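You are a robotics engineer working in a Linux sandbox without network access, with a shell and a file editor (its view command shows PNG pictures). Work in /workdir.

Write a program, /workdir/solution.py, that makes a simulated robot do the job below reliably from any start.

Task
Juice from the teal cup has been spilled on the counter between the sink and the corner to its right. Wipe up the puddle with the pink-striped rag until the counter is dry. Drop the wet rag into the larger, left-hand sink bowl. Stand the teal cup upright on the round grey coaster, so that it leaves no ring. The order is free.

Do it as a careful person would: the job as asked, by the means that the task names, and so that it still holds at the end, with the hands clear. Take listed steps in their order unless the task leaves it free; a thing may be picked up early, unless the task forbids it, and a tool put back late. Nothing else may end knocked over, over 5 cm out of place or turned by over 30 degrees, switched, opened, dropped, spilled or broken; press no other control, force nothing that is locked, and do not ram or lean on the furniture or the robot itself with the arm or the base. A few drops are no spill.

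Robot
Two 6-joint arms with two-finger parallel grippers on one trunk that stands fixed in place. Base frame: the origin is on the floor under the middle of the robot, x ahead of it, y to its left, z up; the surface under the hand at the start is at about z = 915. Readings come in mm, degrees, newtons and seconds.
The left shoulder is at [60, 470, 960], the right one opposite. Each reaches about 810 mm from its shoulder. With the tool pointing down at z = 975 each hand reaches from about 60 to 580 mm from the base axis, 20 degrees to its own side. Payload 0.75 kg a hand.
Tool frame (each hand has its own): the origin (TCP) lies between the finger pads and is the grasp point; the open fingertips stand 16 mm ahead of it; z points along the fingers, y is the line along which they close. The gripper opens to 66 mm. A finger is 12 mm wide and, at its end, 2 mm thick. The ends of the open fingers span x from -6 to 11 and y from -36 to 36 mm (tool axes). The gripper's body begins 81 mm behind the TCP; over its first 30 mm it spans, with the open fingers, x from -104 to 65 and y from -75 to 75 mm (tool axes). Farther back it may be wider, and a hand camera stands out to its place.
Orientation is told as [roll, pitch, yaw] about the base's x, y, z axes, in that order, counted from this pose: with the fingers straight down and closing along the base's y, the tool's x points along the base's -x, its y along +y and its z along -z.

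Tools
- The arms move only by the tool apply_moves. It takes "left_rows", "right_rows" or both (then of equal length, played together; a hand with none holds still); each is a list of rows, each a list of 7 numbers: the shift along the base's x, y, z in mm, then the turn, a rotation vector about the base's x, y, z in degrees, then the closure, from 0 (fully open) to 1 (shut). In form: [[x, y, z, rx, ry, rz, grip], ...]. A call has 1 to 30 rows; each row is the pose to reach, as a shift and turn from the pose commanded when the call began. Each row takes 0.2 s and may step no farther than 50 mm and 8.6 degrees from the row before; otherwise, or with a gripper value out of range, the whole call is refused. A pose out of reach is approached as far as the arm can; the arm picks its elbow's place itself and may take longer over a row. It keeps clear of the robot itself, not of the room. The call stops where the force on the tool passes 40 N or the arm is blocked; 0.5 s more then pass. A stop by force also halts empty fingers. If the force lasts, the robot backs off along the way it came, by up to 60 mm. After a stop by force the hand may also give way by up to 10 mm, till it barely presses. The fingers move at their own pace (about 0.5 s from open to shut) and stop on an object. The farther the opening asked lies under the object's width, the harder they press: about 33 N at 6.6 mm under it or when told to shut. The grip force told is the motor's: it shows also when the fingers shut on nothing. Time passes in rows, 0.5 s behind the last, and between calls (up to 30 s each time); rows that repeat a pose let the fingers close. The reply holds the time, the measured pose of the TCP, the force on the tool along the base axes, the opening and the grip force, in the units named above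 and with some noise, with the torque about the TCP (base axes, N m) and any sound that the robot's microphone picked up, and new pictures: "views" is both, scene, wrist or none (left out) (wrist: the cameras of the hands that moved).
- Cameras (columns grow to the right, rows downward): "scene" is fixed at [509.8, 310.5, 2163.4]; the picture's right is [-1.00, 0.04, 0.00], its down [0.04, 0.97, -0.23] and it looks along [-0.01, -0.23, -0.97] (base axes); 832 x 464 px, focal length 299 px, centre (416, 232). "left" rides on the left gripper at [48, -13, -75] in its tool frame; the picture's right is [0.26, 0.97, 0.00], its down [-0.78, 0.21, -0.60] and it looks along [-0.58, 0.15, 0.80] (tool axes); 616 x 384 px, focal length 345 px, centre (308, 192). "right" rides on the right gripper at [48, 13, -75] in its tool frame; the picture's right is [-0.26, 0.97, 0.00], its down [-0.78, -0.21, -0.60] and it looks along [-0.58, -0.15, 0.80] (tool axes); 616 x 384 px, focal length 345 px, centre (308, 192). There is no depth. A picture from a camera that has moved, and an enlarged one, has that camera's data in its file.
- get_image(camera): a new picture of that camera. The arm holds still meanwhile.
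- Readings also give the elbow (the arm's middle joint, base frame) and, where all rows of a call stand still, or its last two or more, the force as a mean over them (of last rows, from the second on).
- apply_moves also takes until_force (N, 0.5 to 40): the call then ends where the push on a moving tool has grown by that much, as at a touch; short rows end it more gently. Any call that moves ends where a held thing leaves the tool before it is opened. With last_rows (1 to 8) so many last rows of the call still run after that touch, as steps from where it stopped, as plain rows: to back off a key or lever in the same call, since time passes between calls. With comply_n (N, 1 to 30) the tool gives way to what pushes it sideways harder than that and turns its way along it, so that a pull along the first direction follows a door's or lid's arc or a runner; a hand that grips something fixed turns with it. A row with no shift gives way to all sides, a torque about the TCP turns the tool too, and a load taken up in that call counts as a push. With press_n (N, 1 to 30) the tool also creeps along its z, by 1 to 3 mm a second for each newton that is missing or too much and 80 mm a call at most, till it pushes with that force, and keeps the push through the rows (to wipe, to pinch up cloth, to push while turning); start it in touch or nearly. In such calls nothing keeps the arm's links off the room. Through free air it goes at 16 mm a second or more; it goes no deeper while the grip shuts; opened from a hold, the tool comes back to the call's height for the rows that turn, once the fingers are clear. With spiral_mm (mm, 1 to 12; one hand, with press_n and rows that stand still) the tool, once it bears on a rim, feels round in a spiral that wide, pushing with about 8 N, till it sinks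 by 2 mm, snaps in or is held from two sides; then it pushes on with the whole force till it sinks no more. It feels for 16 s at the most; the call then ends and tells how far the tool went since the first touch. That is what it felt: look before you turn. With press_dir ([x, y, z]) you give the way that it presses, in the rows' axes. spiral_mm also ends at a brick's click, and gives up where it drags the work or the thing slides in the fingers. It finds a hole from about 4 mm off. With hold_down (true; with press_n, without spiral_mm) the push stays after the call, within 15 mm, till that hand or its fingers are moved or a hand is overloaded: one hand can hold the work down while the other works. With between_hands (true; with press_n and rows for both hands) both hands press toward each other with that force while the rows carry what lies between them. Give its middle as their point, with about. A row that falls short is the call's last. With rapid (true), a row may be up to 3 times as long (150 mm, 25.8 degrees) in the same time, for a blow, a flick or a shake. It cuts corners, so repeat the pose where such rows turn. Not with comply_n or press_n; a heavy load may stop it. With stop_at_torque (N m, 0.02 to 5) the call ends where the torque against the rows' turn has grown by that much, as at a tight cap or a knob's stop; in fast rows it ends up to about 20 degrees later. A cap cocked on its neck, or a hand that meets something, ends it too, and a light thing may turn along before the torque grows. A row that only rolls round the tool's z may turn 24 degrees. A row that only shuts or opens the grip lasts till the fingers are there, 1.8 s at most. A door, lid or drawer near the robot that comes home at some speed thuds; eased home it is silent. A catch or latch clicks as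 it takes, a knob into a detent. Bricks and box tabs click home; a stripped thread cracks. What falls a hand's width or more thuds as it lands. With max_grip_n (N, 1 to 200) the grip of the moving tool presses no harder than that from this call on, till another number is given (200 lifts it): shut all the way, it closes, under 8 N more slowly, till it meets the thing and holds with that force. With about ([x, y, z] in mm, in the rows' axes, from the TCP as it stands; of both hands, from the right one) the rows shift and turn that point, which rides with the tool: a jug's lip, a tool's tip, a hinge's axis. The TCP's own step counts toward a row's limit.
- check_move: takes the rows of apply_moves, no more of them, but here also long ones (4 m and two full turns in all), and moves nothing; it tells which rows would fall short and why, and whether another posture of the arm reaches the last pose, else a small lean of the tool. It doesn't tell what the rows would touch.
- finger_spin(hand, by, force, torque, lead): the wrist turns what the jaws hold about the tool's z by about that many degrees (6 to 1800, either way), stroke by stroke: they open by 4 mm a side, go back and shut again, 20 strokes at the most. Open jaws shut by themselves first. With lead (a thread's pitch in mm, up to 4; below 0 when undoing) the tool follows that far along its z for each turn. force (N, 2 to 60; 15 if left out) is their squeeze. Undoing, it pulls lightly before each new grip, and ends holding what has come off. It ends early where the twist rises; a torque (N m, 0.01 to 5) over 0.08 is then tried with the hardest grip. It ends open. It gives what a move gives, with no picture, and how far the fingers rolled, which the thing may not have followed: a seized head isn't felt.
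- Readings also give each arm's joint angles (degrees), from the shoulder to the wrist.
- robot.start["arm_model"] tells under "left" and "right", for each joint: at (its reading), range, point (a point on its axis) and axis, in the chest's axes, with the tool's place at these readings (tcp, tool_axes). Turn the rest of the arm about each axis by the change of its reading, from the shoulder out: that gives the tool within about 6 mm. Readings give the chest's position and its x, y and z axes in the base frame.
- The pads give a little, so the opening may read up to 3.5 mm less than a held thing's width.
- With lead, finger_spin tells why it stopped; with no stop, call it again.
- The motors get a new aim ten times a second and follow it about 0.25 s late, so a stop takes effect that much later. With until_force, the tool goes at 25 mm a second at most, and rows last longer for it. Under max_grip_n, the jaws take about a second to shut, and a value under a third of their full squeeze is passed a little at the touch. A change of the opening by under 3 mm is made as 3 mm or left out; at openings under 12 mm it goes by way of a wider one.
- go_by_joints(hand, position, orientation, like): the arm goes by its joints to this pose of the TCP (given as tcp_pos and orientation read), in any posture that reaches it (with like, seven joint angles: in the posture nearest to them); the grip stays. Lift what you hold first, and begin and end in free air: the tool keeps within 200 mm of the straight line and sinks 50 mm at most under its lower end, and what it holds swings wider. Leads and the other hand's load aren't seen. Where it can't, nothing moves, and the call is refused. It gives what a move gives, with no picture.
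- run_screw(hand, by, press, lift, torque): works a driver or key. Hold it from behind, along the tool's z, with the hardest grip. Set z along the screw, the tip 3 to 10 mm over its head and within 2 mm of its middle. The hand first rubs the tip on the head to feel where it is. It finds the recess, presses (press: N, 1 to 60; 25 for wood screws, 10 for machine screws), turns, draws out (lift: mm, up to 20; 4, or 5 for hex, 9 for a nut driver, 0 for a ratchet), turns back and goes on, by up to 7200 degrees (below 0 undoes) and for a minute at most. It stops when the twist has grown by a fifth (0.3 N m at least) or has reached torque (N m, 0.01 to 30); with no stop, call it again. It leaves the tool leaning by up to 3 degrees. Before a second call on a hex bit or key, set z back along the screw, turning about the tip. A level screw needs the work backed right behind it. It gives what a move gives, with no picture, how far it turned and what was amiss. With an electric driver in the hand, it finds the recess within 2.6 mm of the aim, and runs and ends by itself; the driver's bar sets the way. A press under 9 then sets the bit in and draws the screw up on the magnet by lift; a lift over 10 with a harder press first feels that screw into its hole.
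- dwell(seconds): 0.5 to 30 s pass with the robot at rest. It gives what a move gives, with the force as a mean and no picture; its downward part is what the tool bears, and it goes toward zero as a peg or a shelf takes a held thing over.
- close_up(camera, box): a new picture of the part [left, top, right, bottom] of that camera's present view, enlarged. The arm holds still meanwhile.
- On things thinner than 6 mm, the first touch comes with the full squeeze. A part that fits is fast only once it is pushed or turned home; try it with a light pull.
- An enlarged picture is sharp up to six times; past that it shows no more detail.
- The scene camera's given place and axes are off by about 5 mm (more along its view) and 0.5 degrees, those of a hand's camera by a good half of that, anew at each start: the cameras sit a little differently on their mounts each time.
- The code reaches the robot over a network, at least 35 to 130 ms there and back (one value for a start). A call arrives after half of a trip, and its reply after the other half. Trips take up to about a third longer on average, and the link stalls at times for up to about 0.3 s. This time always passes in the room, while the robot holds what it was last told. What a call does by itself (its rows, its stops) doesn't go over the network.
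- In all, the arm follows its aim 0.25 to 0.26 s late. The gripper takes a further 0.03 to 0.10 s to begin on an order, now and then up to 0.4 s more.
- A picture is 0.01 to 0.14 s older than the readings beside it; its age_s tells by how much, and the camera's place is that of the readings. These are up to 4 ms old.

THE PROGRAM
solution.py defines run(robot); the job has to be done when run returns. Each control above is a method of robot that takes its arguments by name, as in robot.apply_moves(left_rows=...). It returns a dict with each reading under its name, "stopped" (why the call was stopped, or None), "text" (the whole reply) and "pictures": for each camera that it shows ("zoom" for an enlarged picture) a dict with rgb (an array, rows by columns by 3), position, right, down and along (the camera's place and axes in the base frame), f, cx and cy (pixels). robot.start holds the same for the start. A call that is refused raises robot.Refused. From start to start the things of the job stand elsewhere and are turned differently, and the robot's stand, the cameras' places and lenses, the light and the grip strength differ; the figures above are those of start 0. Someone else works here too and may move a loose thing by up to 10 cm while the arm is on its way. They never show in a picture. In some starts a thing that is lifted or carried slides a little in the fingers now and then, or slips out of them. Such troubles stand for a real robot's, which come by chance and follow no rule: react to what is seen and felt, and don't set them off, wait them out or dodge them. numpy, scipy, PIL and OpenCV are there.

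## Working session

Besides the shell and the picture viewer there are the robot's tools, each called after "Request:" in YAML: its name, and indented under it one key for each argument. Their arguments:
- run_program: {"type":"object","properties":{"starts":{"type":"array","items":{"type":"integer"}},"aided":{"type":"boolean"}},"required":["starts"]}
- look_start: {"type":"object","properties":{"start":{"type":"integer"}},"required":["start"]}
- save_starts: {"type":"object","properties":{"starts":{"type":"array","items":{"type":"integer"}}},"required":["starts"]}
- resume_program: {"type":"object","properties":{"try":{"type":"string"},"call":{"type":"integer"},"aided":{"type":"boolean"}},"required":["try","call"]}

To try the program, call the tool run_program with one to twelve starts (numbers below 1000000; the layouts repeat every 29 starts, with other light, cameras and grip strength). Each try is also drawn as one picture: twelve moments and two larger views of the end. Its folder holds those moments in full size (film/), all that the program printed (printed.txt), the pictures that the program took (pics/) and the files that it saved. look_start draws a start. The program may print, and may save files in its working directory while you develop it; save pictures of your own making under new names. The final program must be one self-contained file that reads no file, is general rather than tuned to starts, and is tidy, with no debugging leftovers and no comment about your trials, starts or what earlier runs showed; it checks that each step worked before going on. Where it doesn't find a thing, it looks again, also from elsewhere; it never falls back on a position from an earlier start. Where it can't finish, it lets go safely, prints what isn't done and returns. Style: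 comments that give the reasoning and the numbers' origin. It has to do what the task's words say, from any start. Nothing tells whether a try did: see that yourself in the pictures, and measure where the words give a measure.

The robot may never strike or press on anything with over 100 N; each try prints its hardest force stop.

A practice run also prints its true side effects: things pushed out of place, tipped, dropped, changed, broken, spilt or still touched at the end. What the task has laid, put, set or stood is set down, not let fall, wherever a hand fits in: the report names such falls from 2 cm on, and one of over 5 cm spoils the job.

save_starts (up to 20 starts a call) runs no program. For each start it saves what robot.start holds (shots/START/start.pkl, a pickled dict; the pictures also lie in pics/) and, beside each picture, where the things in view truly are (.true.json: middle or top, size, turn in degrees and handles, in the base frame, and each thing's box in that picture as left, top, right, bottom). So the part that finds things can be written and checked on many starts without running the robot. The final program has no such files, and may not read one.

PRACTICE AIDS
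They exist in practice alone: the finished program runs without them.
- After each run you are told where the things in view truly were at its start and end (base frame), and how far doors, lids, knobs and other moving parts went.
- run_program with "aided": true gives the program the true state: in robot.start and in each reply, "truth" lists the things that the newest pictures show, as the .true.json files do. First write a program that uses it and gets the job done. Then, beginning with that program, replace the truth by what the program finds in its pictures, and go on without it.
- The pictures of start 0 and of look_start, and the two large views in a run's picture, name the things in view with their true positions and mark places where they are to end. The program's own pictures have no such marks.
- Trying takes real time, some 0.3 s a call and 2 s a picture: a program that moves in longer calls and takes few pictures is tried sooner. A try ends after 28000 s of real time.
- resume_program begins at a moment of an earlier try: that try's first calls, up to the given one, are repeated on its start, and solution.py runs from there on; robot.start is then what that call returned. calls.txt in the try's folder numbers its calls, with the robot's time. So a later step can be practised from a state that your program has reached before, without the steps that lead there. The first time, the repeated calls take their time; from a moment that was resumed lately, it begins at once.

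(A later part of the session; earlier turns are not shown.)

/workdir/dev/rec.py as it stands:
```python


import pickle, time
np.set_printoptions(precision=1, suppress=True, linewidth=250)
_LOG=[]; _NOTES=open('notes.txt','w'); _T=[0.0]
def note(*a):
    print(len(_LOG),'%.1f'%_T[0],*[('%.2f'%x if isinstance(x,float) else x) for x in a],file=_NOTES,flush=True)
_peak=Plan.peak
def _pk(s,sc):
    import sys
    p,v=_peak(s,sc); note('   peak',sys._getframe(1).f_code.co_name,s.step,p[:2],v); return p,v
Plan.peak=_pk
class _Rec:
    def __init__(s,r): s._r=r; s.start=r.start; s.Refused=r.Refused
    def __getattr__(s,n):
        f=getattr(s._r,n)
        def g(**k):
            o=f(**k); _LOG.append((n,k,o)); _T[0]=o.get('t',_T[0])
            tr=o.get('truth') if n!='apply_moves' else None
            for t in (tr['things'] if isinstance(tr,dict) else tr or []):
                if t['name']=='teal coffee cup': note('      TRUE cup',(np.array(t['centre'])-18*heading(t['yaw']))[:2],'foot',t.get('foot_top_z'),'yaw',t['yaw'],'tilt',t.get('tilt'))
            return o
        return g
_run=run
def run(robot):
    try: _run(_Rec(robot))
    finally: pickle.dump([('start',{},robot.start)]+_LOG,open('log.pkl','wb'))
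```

Request:
run_program:
  starts: [87,91,96,107,110]

```text
start 87: the program ran to its end; ended at 212 s after 167 calls; force stops 0; side effects: none; picture: runs/013_start87/film.png
truly, at the start (base frame, mm): pink rag middle [489.0, -141.0, 922.0], its own corners [[526.0, -26.0, 920.0], [613.0, -119.0, 918.0], [492.0, -276.0, 919.0], [357.0, -130.0, 919.0]], 86% lying open; sink middle [643.0, 534.0, 775.0], turned -90.0 degrees; teal coffee cup middle [592.0, -565.0, 958.0], turned 179.0 degrees; slate coaster middle [384.0, -520.0, 918.0], turned -56.0 degrees; blue sponge middle [600.0, 313.0, 889.0]; fork middle [688.0, 748.0, 1026.0], turned -90.0 degrees; fork middle [703.0, 749.0, 1025.0], turned -90.0 degrees; clean sign magnet middle [353.0, -155.0, 725.0], turned -90.0 degrees; fork middle [673.0, 777.0, 1024.0], turned 90.0 degrees; tea towel middle [310.0, -354.0, 667.0], its own corners [[297.0, -166.0, 495.0], [303.0, -523.0, 489.0], [327.0, -539.0, 543.0], [323.0, -181.0, 536.0]], 6% lying open
truly, at the end (base frame, mm): pink rag middle [584.0, 522.0, 692.0], its own corners [[520.0, 451.0, 690.0], [497.0, 580.0, 682.0], [575.0, 519.0, 682.0], [644.0, 536.0, 681.0]], 44% lying open; sink middle [643.0, 534.0, 775.0], turned -90.0 degrees; teal coffee cup middle [368.0, -524.0, 964.0], turned -179.0 degrees; slate coaster middle [384.0, -520.0, 918.0], turned -56.0 degrees
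truly, parts that move: blender beater turns from 0 (shut) to 360 (open) degrees: 0 at the start, 0 to 0 on the way, 0 at the end; filter tap lever turns from 0 (shut) to 50 (open) degrees: -0 at the start, -0 to -0 on the way, -0 at the end; counter soap pump slides from 0 (shut) to 13 (open) mm: -0 at the start, -0 to -0 on the way, -0 at the end; swivel spout turns from -49 (shut) to 21 (open) degrees: 0 at the start, 0 to 0 on the way, 0 at the end; disposer plate turns from 0 (shut) to 360 (open) degrees: 0 at the start, 0 to 0 on the way, 0 at the end
Once more: the cup has slid in the fingers.
Once more: t.

start 91: the program ran to its end; ended at 160 s after 136 calls; force stops 1, the hardest at 40 N; side effects: coaster was pushed out of place; picture: runs/013_start91/film.png
truly, at the start (base frame, mm): pink rag middle [439.0, -91.0, 922.0], its own corners [[476.0, 24.0, 920.0], [563.0, -70.0, 918.0], [441.0, -226.0, 919.0], [307.0, -81.0, 919.0]], 86% lying open; sink middle [593.0, 584.0, 775.0], turned -90.0 degrees; teal coffee cup middle [546.0, -557.0, 958.0], turned -59.0 degrees; slate coaster middle [374.0, -352.0, 918.0], turned 113.0 degrees; blue sponge middle [550.0, 363.0, 889.0]; clean sign magnet middle [303.0, -105.0, 725.0], turned -90.0 degrees; swivel spout middle [796.0, 462.0, 1137.0], turned to 0.0 degrees (shut -49.0, open 21.0); red beaker middle [686.0, -101.0, 968.0], turned -92.0 degrees; dessert spoon middle [648.0, 16.0, 1008.0], turned 92.0 degrees; red box lid middle [705.0, -210.0, 991.0], turned -90.0 degrees; fork middle [623.0, 827.0, 1024.0], turned 90.0 degrees; long red box lid middle [710.0, -234.0, 1005.0], turned -90.0 degrees; dessert spoon middle [663.0, 16.0, 1008.0], turned 93.0 degrees; frosted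 food box middle [710.0, -278.0, 1005.0], turned -90.0 degrees; small steel bowl middle [722.0, -108.0, 1039.0], turned -67.0 degrees
truly, at the end (base frame, mm): pink rag middle [454.0, 233.0, 739.0], its own corners [[392.0, 219.0, 751.0], [407.0, 167.0, 731.0], [431.0, 274.0, 727.0], [438.0, 222.0, 729.0]], 34% lying open; sink middle [593.0, 584.0, 775.0], turned -90.0 degrees; teal coffee cup middle [350.0, -316.0, 964.0], turned -71.0 degrees; slate coaster middle [342.0, -298.0, 918.0], turned 113.0 degrees
truly, parts that move: swivel spout turns from -49 (shut) to 21 (open) degrees: 0 at the start, 0 to 0 on the way, 0 at the end; blender beater turns from 0 (shut) to 360 (open) degrees: 0 at the start, 0 to 0 on the way, 0 at the end
Once more: the right arm was stopped: stopped in row 1 (right hand): the force on the tool passed its limit at 40 N (the readings are from after the stop); the commanded pose is now the measured one.
Once more: t.
Given up: the rag lies where no hand fits.
Not done: the rag is not in the large bowl.

start 96: the program ran to its end; ended at 204 s after 149 calls; force stops 0; side effects: none; picture: runs/013_start96/film.png
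truly, at the start (base frame, mm): pink rag middle [389.0, -41.0, 922.0], its own corners [[426.0, 74.0, 920.0], [513.0, -20.0, 918.0], [391.0, -176.0, 919.0], [257.0, -31.0, 919.0]], 86% lying open; sink middle [543.0, 634.0, 775.0], turned -90.0 degrees; teal coffee cup middle [475.0, -581.0, 958.0], turned -82.0 degrees; slate coaster middle [383.0, -403.0, 918.0], turned -57.0 degrees; dessert spoon middle [598.0, 66.0, 1008.0], turned 92.0 degrees; frosted food box middle [660.0, -228.0, 1005.0], turned -90.0 degrees; dessert spoon middle [613.0, 66.0, 1008.0], turned 93.0 degrees; blender lid middle [710.0, -405.0, 1159.0], turned -98.0 degrees; long red box lid middle [660.0, -184.0, 1005.0], turned -90.0 degrees; blender jug middle [706.0, -432.0, 1030.0], turned -98.0 degrees; dessert spoon middle [627.0, 66.0, 1008.0], turned 93.0 degrees; red box lid middle [655.0, -160.0, 991.0], turned -90.0 degrees; dessert spoon middle [641.0, 66.0, 1008.0], turned 94.0 degrees; blender beater middle [710.0, -405.0, 951.0], turned to 0.0 degrees (shut 0.0, open 360.0); clean sign magnet middle [253.0, -55.0, 725.0], turned -90.0 degrees; red beaker middle [636.0, -51.0, 968.0], turned -92.0 degrees
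truly, at the end (base frame, mm): pink rag middle [494.0, 607.0, 694.0], its own corners [[437.0, 692.0, 692.0], [445.0, 661.0, 682.0], [483.0, 623.0, 681.0], [464.0, 601.0, 682.0]], 39% lying open; sink middle [543.0, 634.0, 775.0], turned -90.0 degrees; teal coffee cup middle [384.0, -418.0, 964.0], turned -89.0 degrees; slate coaster middle [383.0, -403.0, 918.0], turned -56.0 degrees; dishwasher power button middle [252.0, -380.0, 853.0], slid to -0.0 (shut 0.0, open 3.0)
truly, parts that move: blender beater turns from 0 (shut) to 360 (open) degrees: 0 at the start, 0 to 0 on the way, 0 at the end; counter soap pump slides from 0 (shut) to 13 (open) mm: -0 at the start, -0 to -0 on the way, -0 at the end; filter tap lever turns from 0 (shut) to 50 (open) degrees: -0 at the start, -0 to -0 on the way, -0 at the end; hand soap pump slides from 0 (shut) to 12 (open) mm: -0 at the start, -0 to -0 on the way, -0 at the end; disposer plate turns from 0 (shut) to 360 (open) degrees: 0 at the start, 0 to 0 on the way, 0 at the end; sink cabinet right door turns from 0 (shut) to 100 (open) degrees: 0 at the start, 0 to 0 on the way, 0 at the end; swivel spout turns from -49 (shut) to 21 (open) degrees: 0 at the start, 0 to 0 on the way, 0 at the end; tap lever turns from 0 (shut) to 48 (open) degrees: 0 at the start, 0 to 0 on the way, 0 at the end
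Once more: the cup has slid in the fingers.
Once more: t.

start 107: the program ran to its end; ended at 171 s after 126 calls; force stops 0; side effects: none; picture: runs/013_start107/film.png
truly, at the start (base frame, mm): pink rag middle [389.0, -41.0, 922.0], its own corners [[426.0, 74.0, 920.0], [513.0, -19.0, 918.0], [392.0, -176.0, 919.0], [257.0, -30.0, 919.0]], 86% lying open; sink middle [543.0, 634.0, 775.0], turned -90.0 degrees; teal coffee cup middle [509.0, -482.0, 958.0], turned -92.0 degrees; slate coaster middle [343.0, -395.0, 918.0], turned 100.0 degrees; dessert spoon middle [598.0, 66.0, 1008.0], turned 92.0 degrees; dessert spoon middle [612.0, 66.0, 1008.0], turned 93.0 degrees; frosted food box middle [660.0, -228.0, 1005.0], turned -90.0 degrees; long red box lid middle [660.0, -184.0, 1005.0], turned -90.0 degrees; red box lid middle [655.0, -160.0, 991.0], turned -90.0 degrees; dessert spoon middle [627.0, 66.0, 1008.0], turned 93.0 degrees; dessert spoon middle [641.0, 66.0, 1008.0], turned 94.0 degrees; red beaker middle [636.0, -51.0, 968.0], turned -92.0 degrees; small steel bowl middle [672.0, -58.0, 1039.0], turned -67.0 degrees; clean sign magnet middle [253.0, -55.0, 725.0], turned -90.0 degrees; blender lid middle [710.0, -405.0, 1159.0], turned -98.0 degrees; white dish rack middle [700.0, -100.0, 978.0], turned -90.0 degrees
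truly, at the end (base frame, mm): pink rag middle [506.0, 612.0, 691.0], its own corners [[538.0, 518.0, 684.0], [579.0, 702.0, 691.0], [434.0, 651.0, 682.0], [420.0, 649.0, 685.0]], 51% lying open; sink middle [543.0, 634.0, 775.0], turned -90.0 degrees; teal coffee cup middle [350.0, -406.0, 964.0], turned -71.0 degrees; slate coaster middle [343.0, -395.0, 918.0], turned 100.0 degrees; dishwasher power button middle [253.0, -380.0, 853.0], slid to -0.0 (shut 0.0, open 3.0)
truly, parts that move: blender beater turns from 0 (shut) to 360 (open) degrees: 0 at the start, 0 to 0 on the way, 0 at the end; counter soap pump slides from 0 (shut) to 13 (open) mm: -0 at the start, -0 to -0 on the way, -0 at the end; filter tap lever turns from 0 (shut) to 50 (open) degrees: -0 at the start, -0 to -0 on the way, -0 at the end; hand soap pump slides from 0 (shut) to 12 (open) mm: -0 at the start, -0 to -0 on the way, -0 at the end; disposer plate turns from 0 (shut) to 360 (open) degrees: 0 at the start, 0 to 0 on the way, 0 at the end; sink cabinet right door turns from 0 (shut) to 100 (open) degrees: 0 at the start, 0 to 0 on the way, 0 at the end; swivel spout turns from -49 (shut) to 21 (open) degrees: 0 at the start, 0 to 0 on the way, 0 at the end; tap lever turns from 0 (shut) to 48 (open) degrees: 0 at the start, 0 to 0 on the way, 0 at the end
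Once more: the cup has slid in the fingers.
Once more: t.

start 110: the program ran to its end; ended at 170 s after 128 calls; force stops 1, the hardest at 40 N; side effects: none; picture: runs/013_start110/film.png
truly, at the start (base frame, mm): pink rag middle [389.0, -41.0, 922.0], its own corners [[426.0, 74.0, 920.0], [513.0, -19.0, 918.0], [392.0, -176.0, 919.0], [257.0, -30.0, 919.0]], 86% lying open; sink middle [543.0, 634.0, 775.0], turned -90.0 degrees; teal coffee cup middle [473.0, -373.0, 958.0], turned 173.0 degrees; slate coaster middle [345.0, -570.0, 918.0], turned -36.0 degrees; dessert spoon middle [598.0, 66.0, 1008.0], turned 92.0 degrees; dessert spoon middle [612.0, 66.0, 1008.0], turned 93.0 degrees; dessert spoon middle [627.0, 66.0, 1008.0], turned 93.0 degrees; dessert spoon middle [641.0, 66.0, 1008.0], turned 94.0 degrees; frosted food box middle [660.0, -228.0, 1005.0], turned -90.0 degrees; long red box lid middle [660.0, -184.0, 1005.0], turned -90.0 degrees; red box lid middle [655.0, -160.0, 991.0], turned -90.0 degrees; red beaker middle [636.0, -51.0, 968.0], turned -92.0 degrees; small steel bowl middle [672.0, -58.0, 1039.0], turned -67.0 degrees; blender lid middle [710.0, -405.0, 1159.0], turned -98.0 degrees; blender jug middle [706.0, -432.0, 1030.0], turned -98.0 degrees; blender beater middle [710.0, -405.0, 951.0], turned to 0.0 degrees (shut 0.0, open 360.0)
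truly, at the end (base frame, mm): pink rag middle [503.0, 599.0, 691.0], its own corners [[436.0, 684.0, 690.0], [447.0, 593.0, 683.0], [474.0, 589.0, 685.0], [444.0, 559.0, 683.0]], 42% lying open; sink middle [543.0, 634.0, 775.0], turned -90.0 degrees; teal coffee cup middle [333.0, -561.0, 964.0], turned 144.0 degrees; slate coaster middle [345.0, -570.0, 918.0], turned -36.0 degrees; dishwasher power button middle [253.0, -380.0, 853.0], slid to -0.0 (shut 0.0, open 3.0)
truly, parts that move: blender beater turns from 0 (shut) to 360 (open) degrees: 0 at the start, 0 to 0 on the way, 0 at the end; counter soap pump slides from 0 (shut) to 13 (open) mm: -0 at the start, -0 to -0 on the way, -0 at the end; hand soap pump slides from 0 (shut) to 12 (open) mm: -0 at the start, -0 to -0 on the way, -0 at the end; swivel spout turns from -49 (shut) to 21 (open) degrees: 0 at the start, 0 to 0 on the way, 0 at the end; disposer plate turns from 0 (shut) to 360 (open) degrees: 0 at the start, 0 to 0 on the way, 0 at the end; sink cabinet right door turns from 0 (shut) to 100 (open) degrees: 0 at the start, 0 to 0 on the way, 0 at the end; tap lever turns from 0 (shut) to 48 (open) degrees: 0 at the start, 0 to 0 on the way, 0 at the end; dishwasher power button slides from 0 (shut) to 3 (open) mm: -0 at the start, -0 to -0 on the way, -0 at the end
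Once more: the right arm was stopped: stopped in row 1 (right hand): the force on the tool passed its limit at 40 N (the readings are from after the stop); the commanded pose is now the measured one.
Once more: t.
```

```bash
cd /workdir && ls && ls dev && cat dev/build.sh && cat dev/p2_act.py
```

```text
dev
pics
runs
shots
solution.py
start0
a.png
b.png
build.sh
feat.py
inject.py
lib0.py
m_right.png
m_scene.png
mont.py
n.sh
p1_see.py
p1_see_v1.py
p2_act.py
p2_act_v1.py
pic.py
rec.py
reg.py
reg2.py
show.py
sum2.py
summ.py
t_co.py
t_co2.py
t_drop.py
t_geo.py
t_hand.py
t_lay.py
t_level.py
t_place.py
t_see.py
t_sink.py
t_sink2.py
t_slide.py
t_wet2.py
t_wet3.py
wetpic.py
when.py
#!/bin/bash
cd /workdir
if [ "$1" = dev ]; then cat dev/p1_see.py dev/p2_act.py dev/rec.py $2 > solution.py
else cat dev/p1_see.py dev/p2_act.py | grep -v '# DEV$' > solution.py; fi
python -m py_compile solution.py && rm -rf __pycache__ && wc -l solution.py


# ------------------------------------------------------------------------------ the arms

# A pose is [x, y, z, tilt about x, tilt about y, yaw]. Straight lines in these numbers never
# take the wrist the wrong way round.
HAND_LENGTH = 200.0                 # from the wrist to the TCP, by the arm's model
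REACH = 585.0                       # of the wrist from the shoulder; the stretched arm is 606
POINTING_DOWN = np.diag([-1.0, 1.0, -1.0])
# Points on the hand (tool axes): the front of its body, its camera and the open fingers.
HAND_OUTLINE = np.array([(x, side * y, z) for side in (-1, 1) for x, y, z in (
    (-104, 40, -81), (-104, 0, -81), (-60, 58, -81), (-55, 15, -81), (-20, 75, -81), (20, 75, -81),
    (55, 55, -81), (80, 35, -81), (70, 18, -60), (0, 55, -35), (0, 36, FINGER_TIP))])


class Mishap(Exception):
    """A step went wrong in a way that calls for a new look and another go."""


class Unfinished(Exception):
    """A part of the job can't be done."""


def pose_at(place, yaw, lean=0.0, toward=0.0):
    """The pose of a hand whose fingertips lean toward an azimuth."""
    return np.r_[place, lean * heading(toward - 90)[:2], yaw]


def axes_of(pose):
    """The tool's axes, as columns."""
    return turn(at(pose[3:], 0.0)) @ turn(pose[5] * UP) @ POINTING_DOWN


def pose_of(place, axes):
    hinge = np.cross(-UP, axes[:, 2])
    sine = np.linalg.norm(hinge)
    tilt = hinge * np.degrees(np.arctan2(sine, -axes[2, 2])) / (sine + 1e-12)
    return np.r_[place, tilt[:2], azimuth(-turn(-tilt) @ axes[:, 0])]


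def outline_of(pose):
    return pose[:3] + HAND_OUTLINE @ axes_of(pose).T


def raised(pose, mm):
    return pose + np.r_[mm * UP, 0, 0, 0]


def drawn_back(pose, mm):
    """The pose moved back along its fingers."""
    return pose - np.r_[mm * axes_of(pose)[:, 2], 0, 0, 0]


class Arm:
    """One arm, told where to go in the scene camera's frame."""

    def __init__(self, robot, name):
        self.robot, self.name, self.reading = robot, name, robot.start
        side = 1 if name == "left" else -1
        self.shoulder = np.add(robot.start["arm_model"][name]["point"][1],
                               robot.start["chest position"])
        # Turned inwards beside the shoulder, the arm hides nothing of the counter from above.
        self.rest = pose_at(self.shoulder + [0, -240 * side, 190], -60 * side)
        self.error = np.zeros(6)                # the true pose less the pose that is read
        self.camera_lift = 0.0                  # how much higher the camera seems than it is read
        self.aim = self.read()                  # the pose last commanded, as well as it is known
        self.grip = 0.0
        self.cast = None

    def read(self):
        angles = self.reading[self.name + "_orientation"]
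        axes = Rotation.from_euler("xyz", angles, degrees=True).as_matrix() @ POINTING_DOWN
        return pose_of(self.reading[self.name + "_tcp_pos"], axes)

    @property
    def pose(self):
        return self.read() + self.error

    @property
    def opening(self):
        return self.reading[self.name + "_opening"]

    @property
    def holds(self):
        """The cup's wall and one layer of the rag each keep the fingers 3 mm apart or more."""
        return self.grip == 1.0 and self.opening > 1.5

    def stretch(self, pose):
        """How far the wrist would be from the shoulder."""
        return np.linalg.norm(drawn_back(pose, HAND_LENGTH)[:3] - self.error[:3] - self.shoulder)

    def leaning(self, pose):
        """The pose, leant outward as far as it takes to reach it."""
        outward = pose_at(np.zeros(3), 0.0, 3.0, azimuth(pose[:3] - self.shoulder))
        steps = next((n for n in range(20) if self.stretch(pose + n * outward) < REACH), 20)
        return pose + steps * outward

    def reaching(self, place, yaw=None):
        """The steepest pose at a place that is in reach; by default the hand faces outward."""
        return self.leaning(pose_at(place, azimuth(place - self.shoulder) if yaw is None else yaw))

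    def move(self, *poses, step=35.0, grip=None, wait=0, **options):
        """Goes through the poses in straight lines, then stands for so many rows."""
        self.grip = self.grip if grip is None else grip
        way = [self.aim]
        for pose in poses:
            change = pose - self.error - way[-1]
            degrees = np.linalg.norm(change[3:5]) + abs(change[5])      # a row may turn 8.6
            count = int(max(np.linalg.norm(change[:3]) / step, degrees / 8.0)) + 1
            way += list(way[-1] + np.outer(np.arange(1, count + 1) / count, change))
        way += [way[-1]] * wait
        for first in range(0, len(way) - 1, 22):                        # under half a turn a call
            start, *goals = way[first:first + 23]
            turns = Rotation.from_matrix([axes_of(goal) @ axes_of(start).T for goal in goals])
            rows = [[*map(float, goal[:3] - start[:3]), *map(float, vector), self.grip]
                    for goal, vector in zip(goals, turns.as_rotvec(degrees=True))]
            self.reading = self.robot.apply_moves(**{self.name + "_rows": rows}, **options)
            note(self.name, len(rows), 'goal', goals[-1] + self.error, 'at', self.pose, 'open', self.opening, 'F', self.reading[self.name + '_force'], options or '', self.reading['stopped'] or '')  # DEV
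            if self.reading["stopped"]:
                self.aim = self.read()
                raise Mishap(f"the {self.name} arm was stopped: {self.reading['stopped']}")
        # Friction leaves the tool some millimetres off its command. Making up half of that in the
        # next move keeps the command known without overshooting where the arm turns back.
        self.aim = self.read() if "press_n" in options else (way[-1] + self.read()) / 2

    def settle(self, pose, tolerance, height_tolerance=4.0):
        """Makes up what friction has left over, till the tool is at the pose."""
        for _ in range(5):
            if apart(pose, self.pose) < tolerance and abs(pose[2] - self.pose[2]) < height_tolerance:
                return
            self.aim = self.read()
            self.move(pose, step=10.0)

    def press(self, force, *poses, **options):
        """Moves while pressing straight down."""
        self.move(*poses, press_n=force, press_dir=[0.0, 0.0, -1.0], **options)

    def touch_down(self, force):
        """Sinks till the fingers, or what they hold, bear on what is under them."""
        for _ in range(6):
            height = self.pose[2]
            self.press(force, wait=5)
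            if height - self.pose[2] < 2:               # through free air it sinks 7 to 20 mm
                return

    def look(self, chart):
        """The view of the hand's camera. Where it shows granite, it also tells the true pose."""
        view = View(self.robot.get_image(camera=self.name)["pictures"][self.name], (0.0, 0.0))
        read, camera, axes = self.read(), view.position, view.axes
        view.mask_fingers(read[:3], axes_of(read), self.opening)

        # The camera rides on the hand, so both are off by the same shift and turn.
        rotation = axes_of(self.pose) @ axes_of(read).T
        view.move(raised(self.pose, self.camera_lift)[:3] + rotation @ (camera - read[:3]) - camera,
                  rotation)
        places = register(view, chart)
        if places is None and self.cast is not None:
            places = register_shift(view, chart)
        if places is not None:
            rotation = view.axes.T @ axes
            tcp = view.position + rotation @ (read[:3] - camera)
            self.error = pose_of(tcp, rotation @ axes_of(read)) - read
            # The hand's height is read within 2 mm; the camera's mount may be off by 10 mm.
            self.camera_lift, self.error[2] = self.error[2], 0.0
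            self.cast = np.median(view.sample(places[None], 6.0)[0][0, :, 1:], axis=0)
        note(self.name, 'look', None if places is None else len(places), 'error', raised(self.error, self.camera_lift))  # DEV
        if self.cast is None:
            view.cast = granite_cast([view], around(self.pose, 300))
        else:
            view.cast = self.cast
        return view


# ------------------------------------------------------------------------------ the job

ATTEMPTS = 8
GRIP_DEPTH = 18.0       # the TCP below the cup's rim; the fingertips go 34 mm down the wall
HOVER = 70.0            # over that grip the fingertips clear the rim by twice the arm's sag
# The cup's foot over the coaster's top: twice the arm's friction, yet so low that a slipping
# cup lands while the fingers are still in it and keep it from tipping.
CARRY_HEIGHT = 14.0
CENTRED = 6.0           # the coaster stands out 8 mm round the cup
SET_FORCE, WIPE_FORCE = 3.0, 4.0    # just over what the arm can tell from its friction
RAG_HEIGHT = COUNTER + 200.0        # a rag held by its middle hangs 140 mm below the TCP


class Job:
    def __init__(self, robot):
        self.robot = robot
        self.left, self.right = Arm(robot, "left"), Arm(robot, "right")
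        self.overview = View(robot.start["pictures"]["scene"], (0.0, 0.0))
        self.cast = np.zeros(2)
        self.views = self.chart = None                  # of the right-hand counter
        self.sink = self.cup = self.coaster = self.puddle = None
        self.handle = None                              # votes for the handle's azimuth
        self.rim_seen = False                           # in the right hand's last look at the cup
        self.wet = None                                 # the places that are still to be wiped
        self.cup_placed = self.dry = self.rag_dropped = False

    # ---------------------------------------------------------------------- looking

    def close_up(self, area):
        """The scene camera's enlarged view of a part of the counter, up to a cup's height."""
        (x0, y0), (x1, y1) = area
        pixels = self.overview.project([(x, y, z) for x in (x0, x1) for y in (y0, y1)
                                        for z in (COUNTER, COUNTER + CUP_HEIGHT)])
        size = np.array(self.overview.rgb.shape[1::-1])
        low = np.clip(pixels.min(axis=0), 0, size - 16)
        high = np.clip(pixels.max(axis=0) + 1, low + 16, size)
        reply = self.robot.close_up(camera="scene", box=[int(n) for n in (*low, *high)])
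        return View(reply["pictures"]["zoom"], self.cast)

    def park(self, arm):
        """Lifts a hand over everything on the counter and takes it out of the picture."""
        if apart(arm.pose, arm.rest) < 40:
            return
        high = arm.reaching(at(arm.pose, max(arm.pose[2], COUNTER + 160)), arm.pose[5])
        before_shoulder = pose_at(at(arm.shoulder + [240, 0, 0], arm.rest[2]), 0.0)
        way = [before_shoulder] if arm is self.left else []     # the left goes round the right hand
        arm.move(*([high] if high[2] > arm.pose[2] + 20 else []), *way, arm.rest, grip=0.0)

    def survey(self):
        """Parks both arms and takes the right-hand counter in two enlarged halves."""
        self.park(self.left)
        self.park(self.right)
        (x0, y0), (x1, y1) = RIGHT_AREA
        middle = (y0 + y1) / 2
        self.views = [self.close_up(((x0 + 20, y0 + 30), (x1 - 40, middle + 20))),
                      self.close_up(((x0 + 20, middle - 20), (x1 - 40, y1 - 20)))]
        self.cast = granite_cast(self.views, RIGHT_AREA)
        for view in self.views:
            view.cast = self.cast
        self.chart = Plan(self.views, RIGHT_AREA, COUNTER, 1.5)

    def search(self, name, finder, arm, views, area):
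        """Runs a finder on the views, and failing that on what a hand sees along the area."""
        found = finder(views, area)
        if found is None:
            views = []
            for y in np.arange(area[0][1] + 150, area[1][1] - 100, 160):
                place = np.array([arm.shoulder[0] + 220, y, COUNTER + 260])
                arm.move(arm.reaching(place, 0.0), grip=0.0)
                views.insert(0, arm.look(self.chart))
                found = finder(views, area)
                if found is not None and (arm is self.left or found[..., 1].mean() < y + 80):
                    break                                       # the whole of it has been in view
            self.park(arm)
        if found is None:
            raise Unfinished(f"the {name} was not found")
        note('found', name, np.reshape(found, (-1, 3)).mean(axis=0), np.size(found) // 3)  # DEV
        return found

    def locate_cup(self):
        """Finds the cup and the coaster with the arms parked, and measures them enlarged."""
        self.survey()
        cup = self.search("upright cup", find_cup, self.right, self.views, RIGHT_AREA)
        view = self.close_up(around(cup, 80))
        # From under the cup only a narrow crescent of the coaster shows, so that is tried first.
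        upper = find_cup([view], around(cup, 60), COUNTER + COASTER_HEIGHT)
        under = None if upper is None else find_coaster([view], around(upper, 80), upper)
        if under is not None and apart(upper, under) < COASTER_RADIUS:
            self.cup, self.coaster = upper, under
        else:
            sharper = find_cup([view], around(cup, 60))
            self.cup = cup if sharper is None else sharper
            self.coaster = self.search("coaster", partial(find_coaster, cup=self.cup),
                                       self.right, self.views, RIGHT_AREA)
        self.handle = handle_votes(view, self.cup)
        self.cup_placed = apart(self.cup, self.coaster) < CENTRED
        note('cup', self.cup, 'coaster', self.coaster, 'off', apart(self.cup, self.coaster), 'handle', self.handle_azimuth)  # DEV

    @property
    def handle_azimuth(self):
        return HANDLE_AZIMUTHS[self.handle.argmax()]

    def crowding(self, pose):
        """By how many mm the hand at a pose would come too near the things at the back."""
        x, y, _ = (outline_of(pose) - self.sink).T
        # From the large bowl's middle to the right: the tap, the small bowl's free back half, the
        # dish rack (30 mm behind that middle) and the blender (85 mm); 15 mm or more are to spare.
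        limit = np.select([y > -300, y > -520, y > -1000], [15, 120, 15], 60)
        return max((x - limit).max(), 0)

    def crowding_cup(self, pose):
        """By how many mm the hand at a pose would come nearer to the cup than 20 mm."""
< truncated lines 336-462 >
...        goal = self.carrying_pose(self.coaster)
            arm.settle(raised(arm.pose, 12), 15.0)
        arm.touch_down(SET_FORCE)

    def release_cup(self):
        """Opens the hand half, as the cup's inside allows, and draws the fingers out upwards."""
        arm = self.right
        arm.move(grip=0.5, wait=3)
        clear = COUNTER + COASTER_HEIGHT + CUP_HEIGHT + FINGER_TIP + 35
        arm.move(arm.leaning(raised(arm.pose, max(clear - arm.pose[2], 0))), step=20.0)

    def place_cup(self):
        """One go at the cup. Tells whether it was seen to stand on the coaster."""
        self.locate_cup()
        if self.cup_placed:
            return True
        try:
            self.carry_cup(self.take_cup())
        except Mishap:
            if self.right.holds:
                self.right.touch_down(SET_FORCE)
            raise
        finally:
            self.release_cup()
        return False

    # ---------------------------------------------------------------------- taking the rag

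    def rag_on_counter(self, views, area):
        """The rag's places on the counter in front of the rack, or None."""
        rag = find_rag(views, area)
        if rag is not None:
            rag = rag[(outside(rag - self.sink) > 5) & (rag[:, 0] < self.sink[0] + 20)]
        return rag if rag is not None and len(rag) > 200 else None     # 8 square cm to pinch

    def rag_in_bowl(self, view, bowl):
        """The rag's places on the floor of a bowl, or None."""
        middle, half, _, floor = bowl
        middle = self.sink[:2] + middle
        rag = find_rag([view], (middle - half, middle + half), floor + 6)
        if rag is None:
            return None
        # Seen at a slant, a rag on the counter or in the other bowl may line up with this floor.
        within = outside(view.carry_to(rag, COUNTER) - self.sink, [bowl]) < -10
        return rag if within.mean() > 0.9 else None

    def over_bowl(self, bowl):
        """The left hand 110 mm before the large bowl's middle, where it clears the tap."""
        return self.left.reaching(at(self.sink[:2] + [-110, bowl[0][1]], RAG_HEIGHT), 0.0)

    def locate_rag(self):
        """The rag's places, wherever it may have fallen."""
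        self.survey()
        corner = self.sink[:2] + 220
        view = self.close_up((self.sink[:2] - [300, 560], corner))
        rag = self.rag_in_bowl(view, LARGE_BOWL)
        if rag is None:
            rag = self.rag_on_counter(self.views + [view], (RIGHT_AREA[0], corner))
        if rag is None:
            rag = self.rag_in_bowl(view, SMALL_BOWL)
        for bowl in (LARGE_BOWL, SMALL_BOWL):
            if rag is None:
                self.left.move(self.over_bowl(bowl))
                rag = self.rag_in_bowl(self.left.look(self.chart), bowl)
        self.park(self.left)
        if rag is None:
            rag = self.search("rag", self.rag_on_counter, self.right, self.views, RIGHT_AREA)
        note('rag', rag.mean(axis=0), len(rag))  # DEV
        return rag

    def choose_pinch(self, arm, rag):
        """The pose with the fingertips on the rag, as near its middle as the hand has room."""
        middle = rag.mean(axis=0)

        def tightness(pose):
            # A bowl narrows by 1 mm in 8 towards its floor; 15 mm are to spare.
            points = outline_of(pose) - self.sink
            walls = (outside(points) - points[:, 2] / 8 + 15)[points[:, 2] < 0]
            return self.crowding(pose) + self.crowding_cup(pose) + walls.max(initial=0)

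        outward = azimuth(middle - arm.shoulder)
        poses = [arm.reaching(spot + FINGER_TIP * UP, outward + yaw)
                 for spot in rag[::len(rag) // 150 + 1] for yaw in (0, -45, 45, -90, 90)]
        pose = min(poses, key=lambda pose: (apart(pose, middle) + 10 * tightness(pose)
                                            + 0.3 * abs(pose[5] - outward)))
        if tightness(pose) > 20:
            raise Unfinished("the rag lies where no hand fits")
        return pose

    def pinch(self, arm, rag):
        """Presses the open fingers on the rag, shuts them on the fold between and lifts it."""
        pose = self.choose_pinch(arm, rag)
        # From 135 mm over the counter and a little short of the rag, most of it is in view.
        above = at(pose, COUNTER + 135) - 25 * heading(pose[5])
        arm.move(arm.reaching(above + 40 * UP, pose[5]), arm.reaching(above, pose[5]), grip=0.0)
        note('pinch', pose)  # DEV
        if pose[2] > COUNTER:
            seen = find_rag([arm.look(self.chart)], around(pose, 200))
            if seen is None or distance_to(seen, pose) > 30:
                raise Mishap("the rag is no longer where it was")
        arm.move(arm.leaning(raised(pose, 70)), raised(pose, 27), step=25.0)
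        arm.move(raised(pose, 12), step=10.0)
        arm.touch_down(WIPE_FORCE)
        arm.press(WIPE_FORCE, grip=1.0, wait=6)
        arm.move(arm.leaning(raised(pose, 70)), arm.reaching(at(above, RAG_HEIGHT), pose[5]),
                 step=25.0)
        self.check_rag(arm)

    @staticmethod
    def check_rag(arm):
        if not arm.holds:
            raise Mishap(f"the rag is not in the {arm.name} hand")

    # ---------------------------------------------------------------------- wiping

    def wiping_pose(self, place, z):
        """The wiping hand at a place, kept off the cup and the rack.

        Turned sideways the hand is narrowest towards the rack. It leans as far as it takes to
        keep its body off the rack and over the cup's rim. The wad of cloth gets 50 mm of room.
        """
        place = np.array([min(place[0], self.sink[0] - 48), place[1], z])
        if self.cup is not None:
            bar = self.cup + HANDLE_BAR * heading(self.handle_azimuth)
            for thing, room in ((self.cup, CUP_RADIUS + 50), (bar, 50)):
                place += max(room - apart(place, thing), 0) * heading(azimuth(place - thing))
        poses = [np.r_[place, about_x, about_y, 90.0]
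                 for about_x in (0, -10, -20) for about_y in (8, 0, -8, -16, -24)]
        return min(poses, key=lambda pose: (self.crowding(pose) + self.crowding_cup(pose)
                                            + max(self.right.stretch(pose) - REACH, 0)
                                            + 0.1 * np.linalg.norm(pose[3:5] + 10)))

    @staticmethod
    def strokes(wet, axis):
        """Places of a zigzag over the wet cells, in lanes along x (axis 0) or y (axis 1)."""
        middle = (wet.min(axis=0) + wet.max(axis=0))[:2] / 2
        half = np.maximum(np.ptp(wet, axis=0)[:2] / 2, 25.0)
        across = half[1 - axis] - 12                    # the pressed wad is wider than a lane
        places = []
        for number, lane in enumerate(np.linspace(-across, across, int(2 * across / 30) + 2)):
            for end in (1, -1) if number % 2 == 0 else (-1, 1):
                offset = [end * (half[axis] + 5), lane]
                places.append(middle + (offset if axis == 0 else offset[::-1]))
        return places

    def wipe_once(self):
        """Lands the rag on the side away from the cup, then wipes crosswise under pressure."""
        arm, wet = self.right, self.wet
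        landing = np.array([wet[:, 0].mean(), wet[:, 1].max() + 10])
        places = self.strokes(wet, 1) + self.strokes(wet, 0) + [landing]
        arm.move(self.wiping_pose(landing + [-20, 50], RAG_HEIGHT - 15))
        arm.move(self.wiping_pose(landing, COUNTER + 52), step=25.0)
        self.check_rag(arm)
        arm.touch_down(WIPE_FORCE)
        arm.press(WIPE_FORCE, *(self.wiping_pose(place, arm.pose[2]) for place in places), step=20.0)
        arm.move(self.wiping_pose(landing + [-20, 20], RAG_HEIGHT - 15))
        self.check_rag(arm)

    def hidden_margin(self, pose, place):
        """How far the right arm at a pose stays off a place, as the scene camera sees it."""
        shoulder, wrist = self.right.shoulder, drawn_back(pose, HAND_LENGTH)[:3]
        span = np.linalg.norm(wrist - shoulder)
        upward = np.cross(np.cross(wrist - shoulder, UP), wrist - shoulder)
        # Upper arm and forearm are 303 mm long, and the elbow is up.
        elbow = ((shoulder + wrist) / 2
                 + np.sqrt(max(303.0 ** 2 - span ** 2 / 4, 0)) * upward / np.linalg.norm(upward))
        parts = ((elbow, wrist, 50), (wrist, pose[:3], 105), (pose[:3], pose[:3] - 140 * UP, 90))
        return min(apart(self.overview.carry_to(point, COUNTER), place) - 1.2 * radius
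                   for a, b, radius in parts for point in np.linspace(a, b, 6))

    def look_for_wet(self):
        """Holds the rag aside, over the counter, and looks for what is left of the puddle."""
        arm, middle = self.right, self.puddle.mean(axis=0)
        places = [np.array([self.sink[0] - x, self.sink[1] - y, RAG_HEIGHT])
                  for x in (130, 170, 210) for y in range(600, 761, 40)]
        # A margin of 75 mm frees the puddle's site; of such poses the one nearest the shoulder.
        arm.move(max(map(arm.reaching, places),
                     key=lambda pose: min(self.hidden_margin(pose, middle), 75) - pose[1] / 100))
        note('margin', self.hidden_margin(arm.pose, middle))  # DEV
        self.check_rag(arm)
        return find_wet(self.close_up(around(middle, 65)), self.puddle, self.cup)

    def wipe(self):
        for _ in range(5):
            self.wipe_once()
            self.wet = self.look_for_wet()
            note('wet', len(self.wet), self.wet.mean(axis=0) if len(self.wet) else '')  # DEV
            self.dry = len(self.wet) < 5                # square mm; less than one drop
            if self.dry:
                break
        self.wet = None

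    # ---------------------------------------------------------------------- the rag to the sink

    def hand_over(self):
        """The left hand comes in nearly level and takes the rag just under the right fingers."""
        def poses(y):
            # 185 mm before the large bowl's middle, a falling rag lands well on the counter.
            place = np.array([self.sink[0] - 185, y, RAG_HEIGHT - 10])
            return pose_at(place, 90.0, 35.0, 90.0), pose_at(place - 55 * UP, -90.0, 75.0, -90.0)

        left, right = self.left, self.right
        # Both go by their readings here, which agree within a few millimetres.
        left.error = right.error = np.r_[right.error[:3], 0, 0, 0]
        giving, taking = min((poses(self.sink[1] - y) for y in range(610, 760, 10)),
                             key=lambda pair: max(right.stretch(pair[0]), left.stretch(pair[1])))
        right.move(giving)
        right.settle(giving, 6.0, 6.0)
        for depth in (5, 25, -10):
            self.check_rag(right)
            left.move(drawn_back(taking, 130), grip=0.0)
            left.move(drawn_back(taking, 60), drawn_back(taking, -depth), step=15.0)
            left.look(self.chart)  # DEV
            left.move(grip=1.0, wait=3)
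            if left.holds:
                right.move(grip=0.0, wait=3)
                right.move(drawn_back(giving, 90), step=25.0)
                return
        left.move(drawn_back(taking, 130), grip=0.0)
        raise Mishap("the left hand didn't get hold of the rag")

    def drop_rag(self):
        """Takes the rag over the sink, lowers it into the large bowl and lets go."""
        arm, over = self.left, self.over_bowl(LARGE_BOWL)
        if arm.pose[1] < self.sink[1] - 520:
            # The hand turns upright before the sink, well in front of the dish rack.
            arm.move(arm.reaching(at(self.sink[:2] - [140, 480], RAG_HEIGHT + 10)))
        arm.move(over)
        self.check_rag(arm)
        high, low = (arm.reaching(at(self.sink[:2] - [x, 10], COUNTER + z), 0.0)
                     for x, z in ((55, 45), (40, -20)))
        arm.move(high, low)
        arm.move(grip=0.0, wait=6)
        for _ in range(3):
            arm.move(high, over)
            if self.rag_in_bowl(arm.look(self.chart), LARGE_BOWL) is not None:
                return
            note('rag not seen in bowl')  # DEV
            arm.move(high, low, high, low, step=48.0)   # shakes off cloth that hangs on a finger
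        arm.move(high, over)

    def use_rag(self):
        """One go at the rag, from where it is. Tells whether it was seen in the large bowl."""
        left, right = self.left, self.right
        if not (left.holds or right.holds):
            rag = self.locate_rag()
            self.rag_dropped = rag[0, 2] < SMALL_BOWL[3]
            if self.rag_dropped:
                return True
            # Only the right hand reaches the puddle; after the wiping the nearer hand will do.
            self.pinch(left if self.wet is None and rag[:, 1].mean() > 0 else right, rag)
        if self.wet is not None:
            self.wipe()
        if not left.holds:
            self.hand_over()
        self.drop_rag()
        return False

    # ---------------------------------------------------------------------- all of it

    def find_sink(self):
        self.survey()
        self.sink = self.search("sink", find_sink, self.left, [self.close_up(LEFT_AREA)], LEFT_AREA)
        return True

    def find_puddle(self):
        self.puddle = self.wet = self.search("puddle", find_puddle, self.right, self.views,
                                             RIGHT_AREA)
        return True

    def let_go(self):
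        """Lays down a rag that is still held, and takes the hands away."""
        for arm in (self.left, self.right):
            with suppress(Mishap, self.robot.Refused):
                if arm.holds:
                    arm.move(arm.reaching(at(arm.pose, min(arm.pose[2], COUNTER + 70)), arm.pose[5]))
                    arm.move(grip=0.0, wait=3)
                self.park(arm)

    def persist(self, step):
        """Repeats a step till it tells that it is done, or lets go when it can't be."""
        for _ in range(ATTEMPTS):
            try:
                if step():
                    return True
            except Mishap as mishap:
                print(f"Once more: {mishap}.")
            except (Unfinished, self.robot.Refused) as trouble:
                print(f"Given up: {trouble}.")
                break
        self.let_go()
        return False

    def do(self):
        """The cup goes first, out of the rag's way; at the end it is checked once more."""
        if not self.persist(self.find_sink):
            return
        puddle_found = self.persist(self.find_puddle)
        self.persist(self.place_cup)
        if puddle_found:
            self.persist(self.use_rag)
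            self.persist(self.place_cup)


def run(robot):
    job = Job(robot)
    job.do()
    for done, what in ((job.dry, "the counter is not wiped dry"),
                       (job.rag_dropped, "the rag is not in the large bowl"),
                       (job.cup_placed, "the cup is not on the middle of the coaster")):
        if not done:
            print(f"Not done: {what}.")
```

```bash
cd /workdir; cat dev/n.sh; cat dev/inject.py; cat dev/rec.py; cat dev/sum2.py
```

```text
#!/bin/bash
# n.sh run from to [grep]
sed -E 's/F \[[^]]*\]//; s/, .press_dir.*\}//; s/  +/ /g; s/\. / /g' /workdir/runs/$1/notes.txt | awk -v a=$2 -v b=$3 '$1>=a && $1<=b' | grep -Ev "${4:-peak}" | cut -c1-150

import sys as _sys
_mv=Arm.move; _did=[]; _rng=np.random.default_rng()
def _let(self,g=0.0):
    _mv(self,grip=g,wait=4); _mv(self,raised(self.pose,12)); _mv(self,grip=1.0,wait=3)
def _move(self,*poses,**k):
    f=_sys._getframe(1); fn=f.f_code.co_name; job=f.f_locals.get('self')
    def first(n):
        if n in _did: return False
        _did.append(n); note('INJECT',n); return True
    if fn=='carry_cup' and poses and k.get('step')==15.0 and apart(self.pose,poses[0])>25 and first('cup'):
        _mv(self,(self.pose+poses[0])/2,**k); _mv(self,grip=0.7,wait=2); _mv(self,*poses,grip=1.0,**k); return
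    if 0 and fn=='wipe_once' and k.get('step')==25.0 and first('wipe'):
        _mv(self,*poses,**k); _mv(self,grip=0.0,wait=3); _mv(self,raised(self.pose,60)); _mv(self,grip=1.0,wait=3); return
    if 0 and fn=='hand_over' and self.name=='right' and poses and first('give'):
        _mv(self,*poses,**k); _let(self); return
    if fn=='drop_rag' and poses and poses[0] is f.f_locals.get('over') and len(poses)==1:
        for n,lo,hi in (('small',-480,-220),):
            y=job.sink[1]+_rng.uniform(lo,hi)
            if self.pose[1]<y and first(n):
                a,b=self.pose,poses[0]; _mv(self,a+(b-a)*(y-a[1])/(b[1]-a[1])); _let(self); raise Mishap('t')
    _mv(self,*poses,**k)
Arm.move=_move


import pickle, time
np.set_printoptions(precision=1, suppress=True, linewidth=250)
_LOG=[]; _NOTES=open('notes.txt','w'); _T=[0.0]
def note(*a):
    print(len(_LOG),'%.1f'%_T[0],*[('%.2f'%x if isinstance(x,float) else x) for x in a],file=_NOTES,flush=True)
_peak=Plan.peak
def _pk(s,sc):
    import sys
    p,v=_peak(s,sc); note('   peak',sys._getframe(1).f_code.co_name,s.step,p[:2],v); return p,v
Plan.peak=_pk
class _Rec:
    def __init__(s,r): s._r=r; s.start=r.start; s.Refused=r.Refused
    def __getattr__(s,n):
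        f=getattr(s._r,n)
        def g(**k):
            o=f(**k); _LOG.append((n,k,o)); _T[0]=o.get('t',_T[0])
            tr=o.get('truth') if n!='apply_moves' else None
            for t in (tr['things'] if isinstance(tr,dict) else tr or []):
                if t['name']=='teal coffee cup': note('      TRUE cup',(np.array(t['centre'])-18*heading(t['yaw']))[:2],'foot',t.get('foot_top_z'),'yaw',t['yaw'],'tilt',t.get('tilt'))
            return o
        return g
_run=run
def run(robot):
    try: _run(_Rec(robot))
    finally: pickle.dump([('start',{},robot.start)]+_LOG,open('log.pkl','wb'))
import sys,glob,re
for d in sorted(glob.glob(f'/workdir/runs/{sys.argv[1]}_start*'),key=lambda s:int(s.split('start')[1])):
    T=open(d+'/notes.txt').read().split('\n')
    off=[re.search(r'off ([\d.]+)',l).group(1) for l in T if ' off ' in l]
    wet=[l.split()[3] for l in T if re.match(r'\d+ [\d.]+ wet',l)]
    gr=[l.split('grasp')[1].strip().replace(' ','') for l in T if ' grasp ' in l]
    mg=[l.split()[3].split('.')[0] for l in T if ' margin ' in l]
    print(d.split('start')[1],'off',*[o[:-1] for o in off],'| grasp',*gr,'| wet',*wet,'| margin',*set(mg),'| pinch',sum(' pinch ' in l for l in T),'| unseen',sum('sees cup None' in l for l in T),sum('not seen in bowl' in l for l in T),'| stops',[l.split()[0] for l in T if 'stopped' in l or 'left the' in l])
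```

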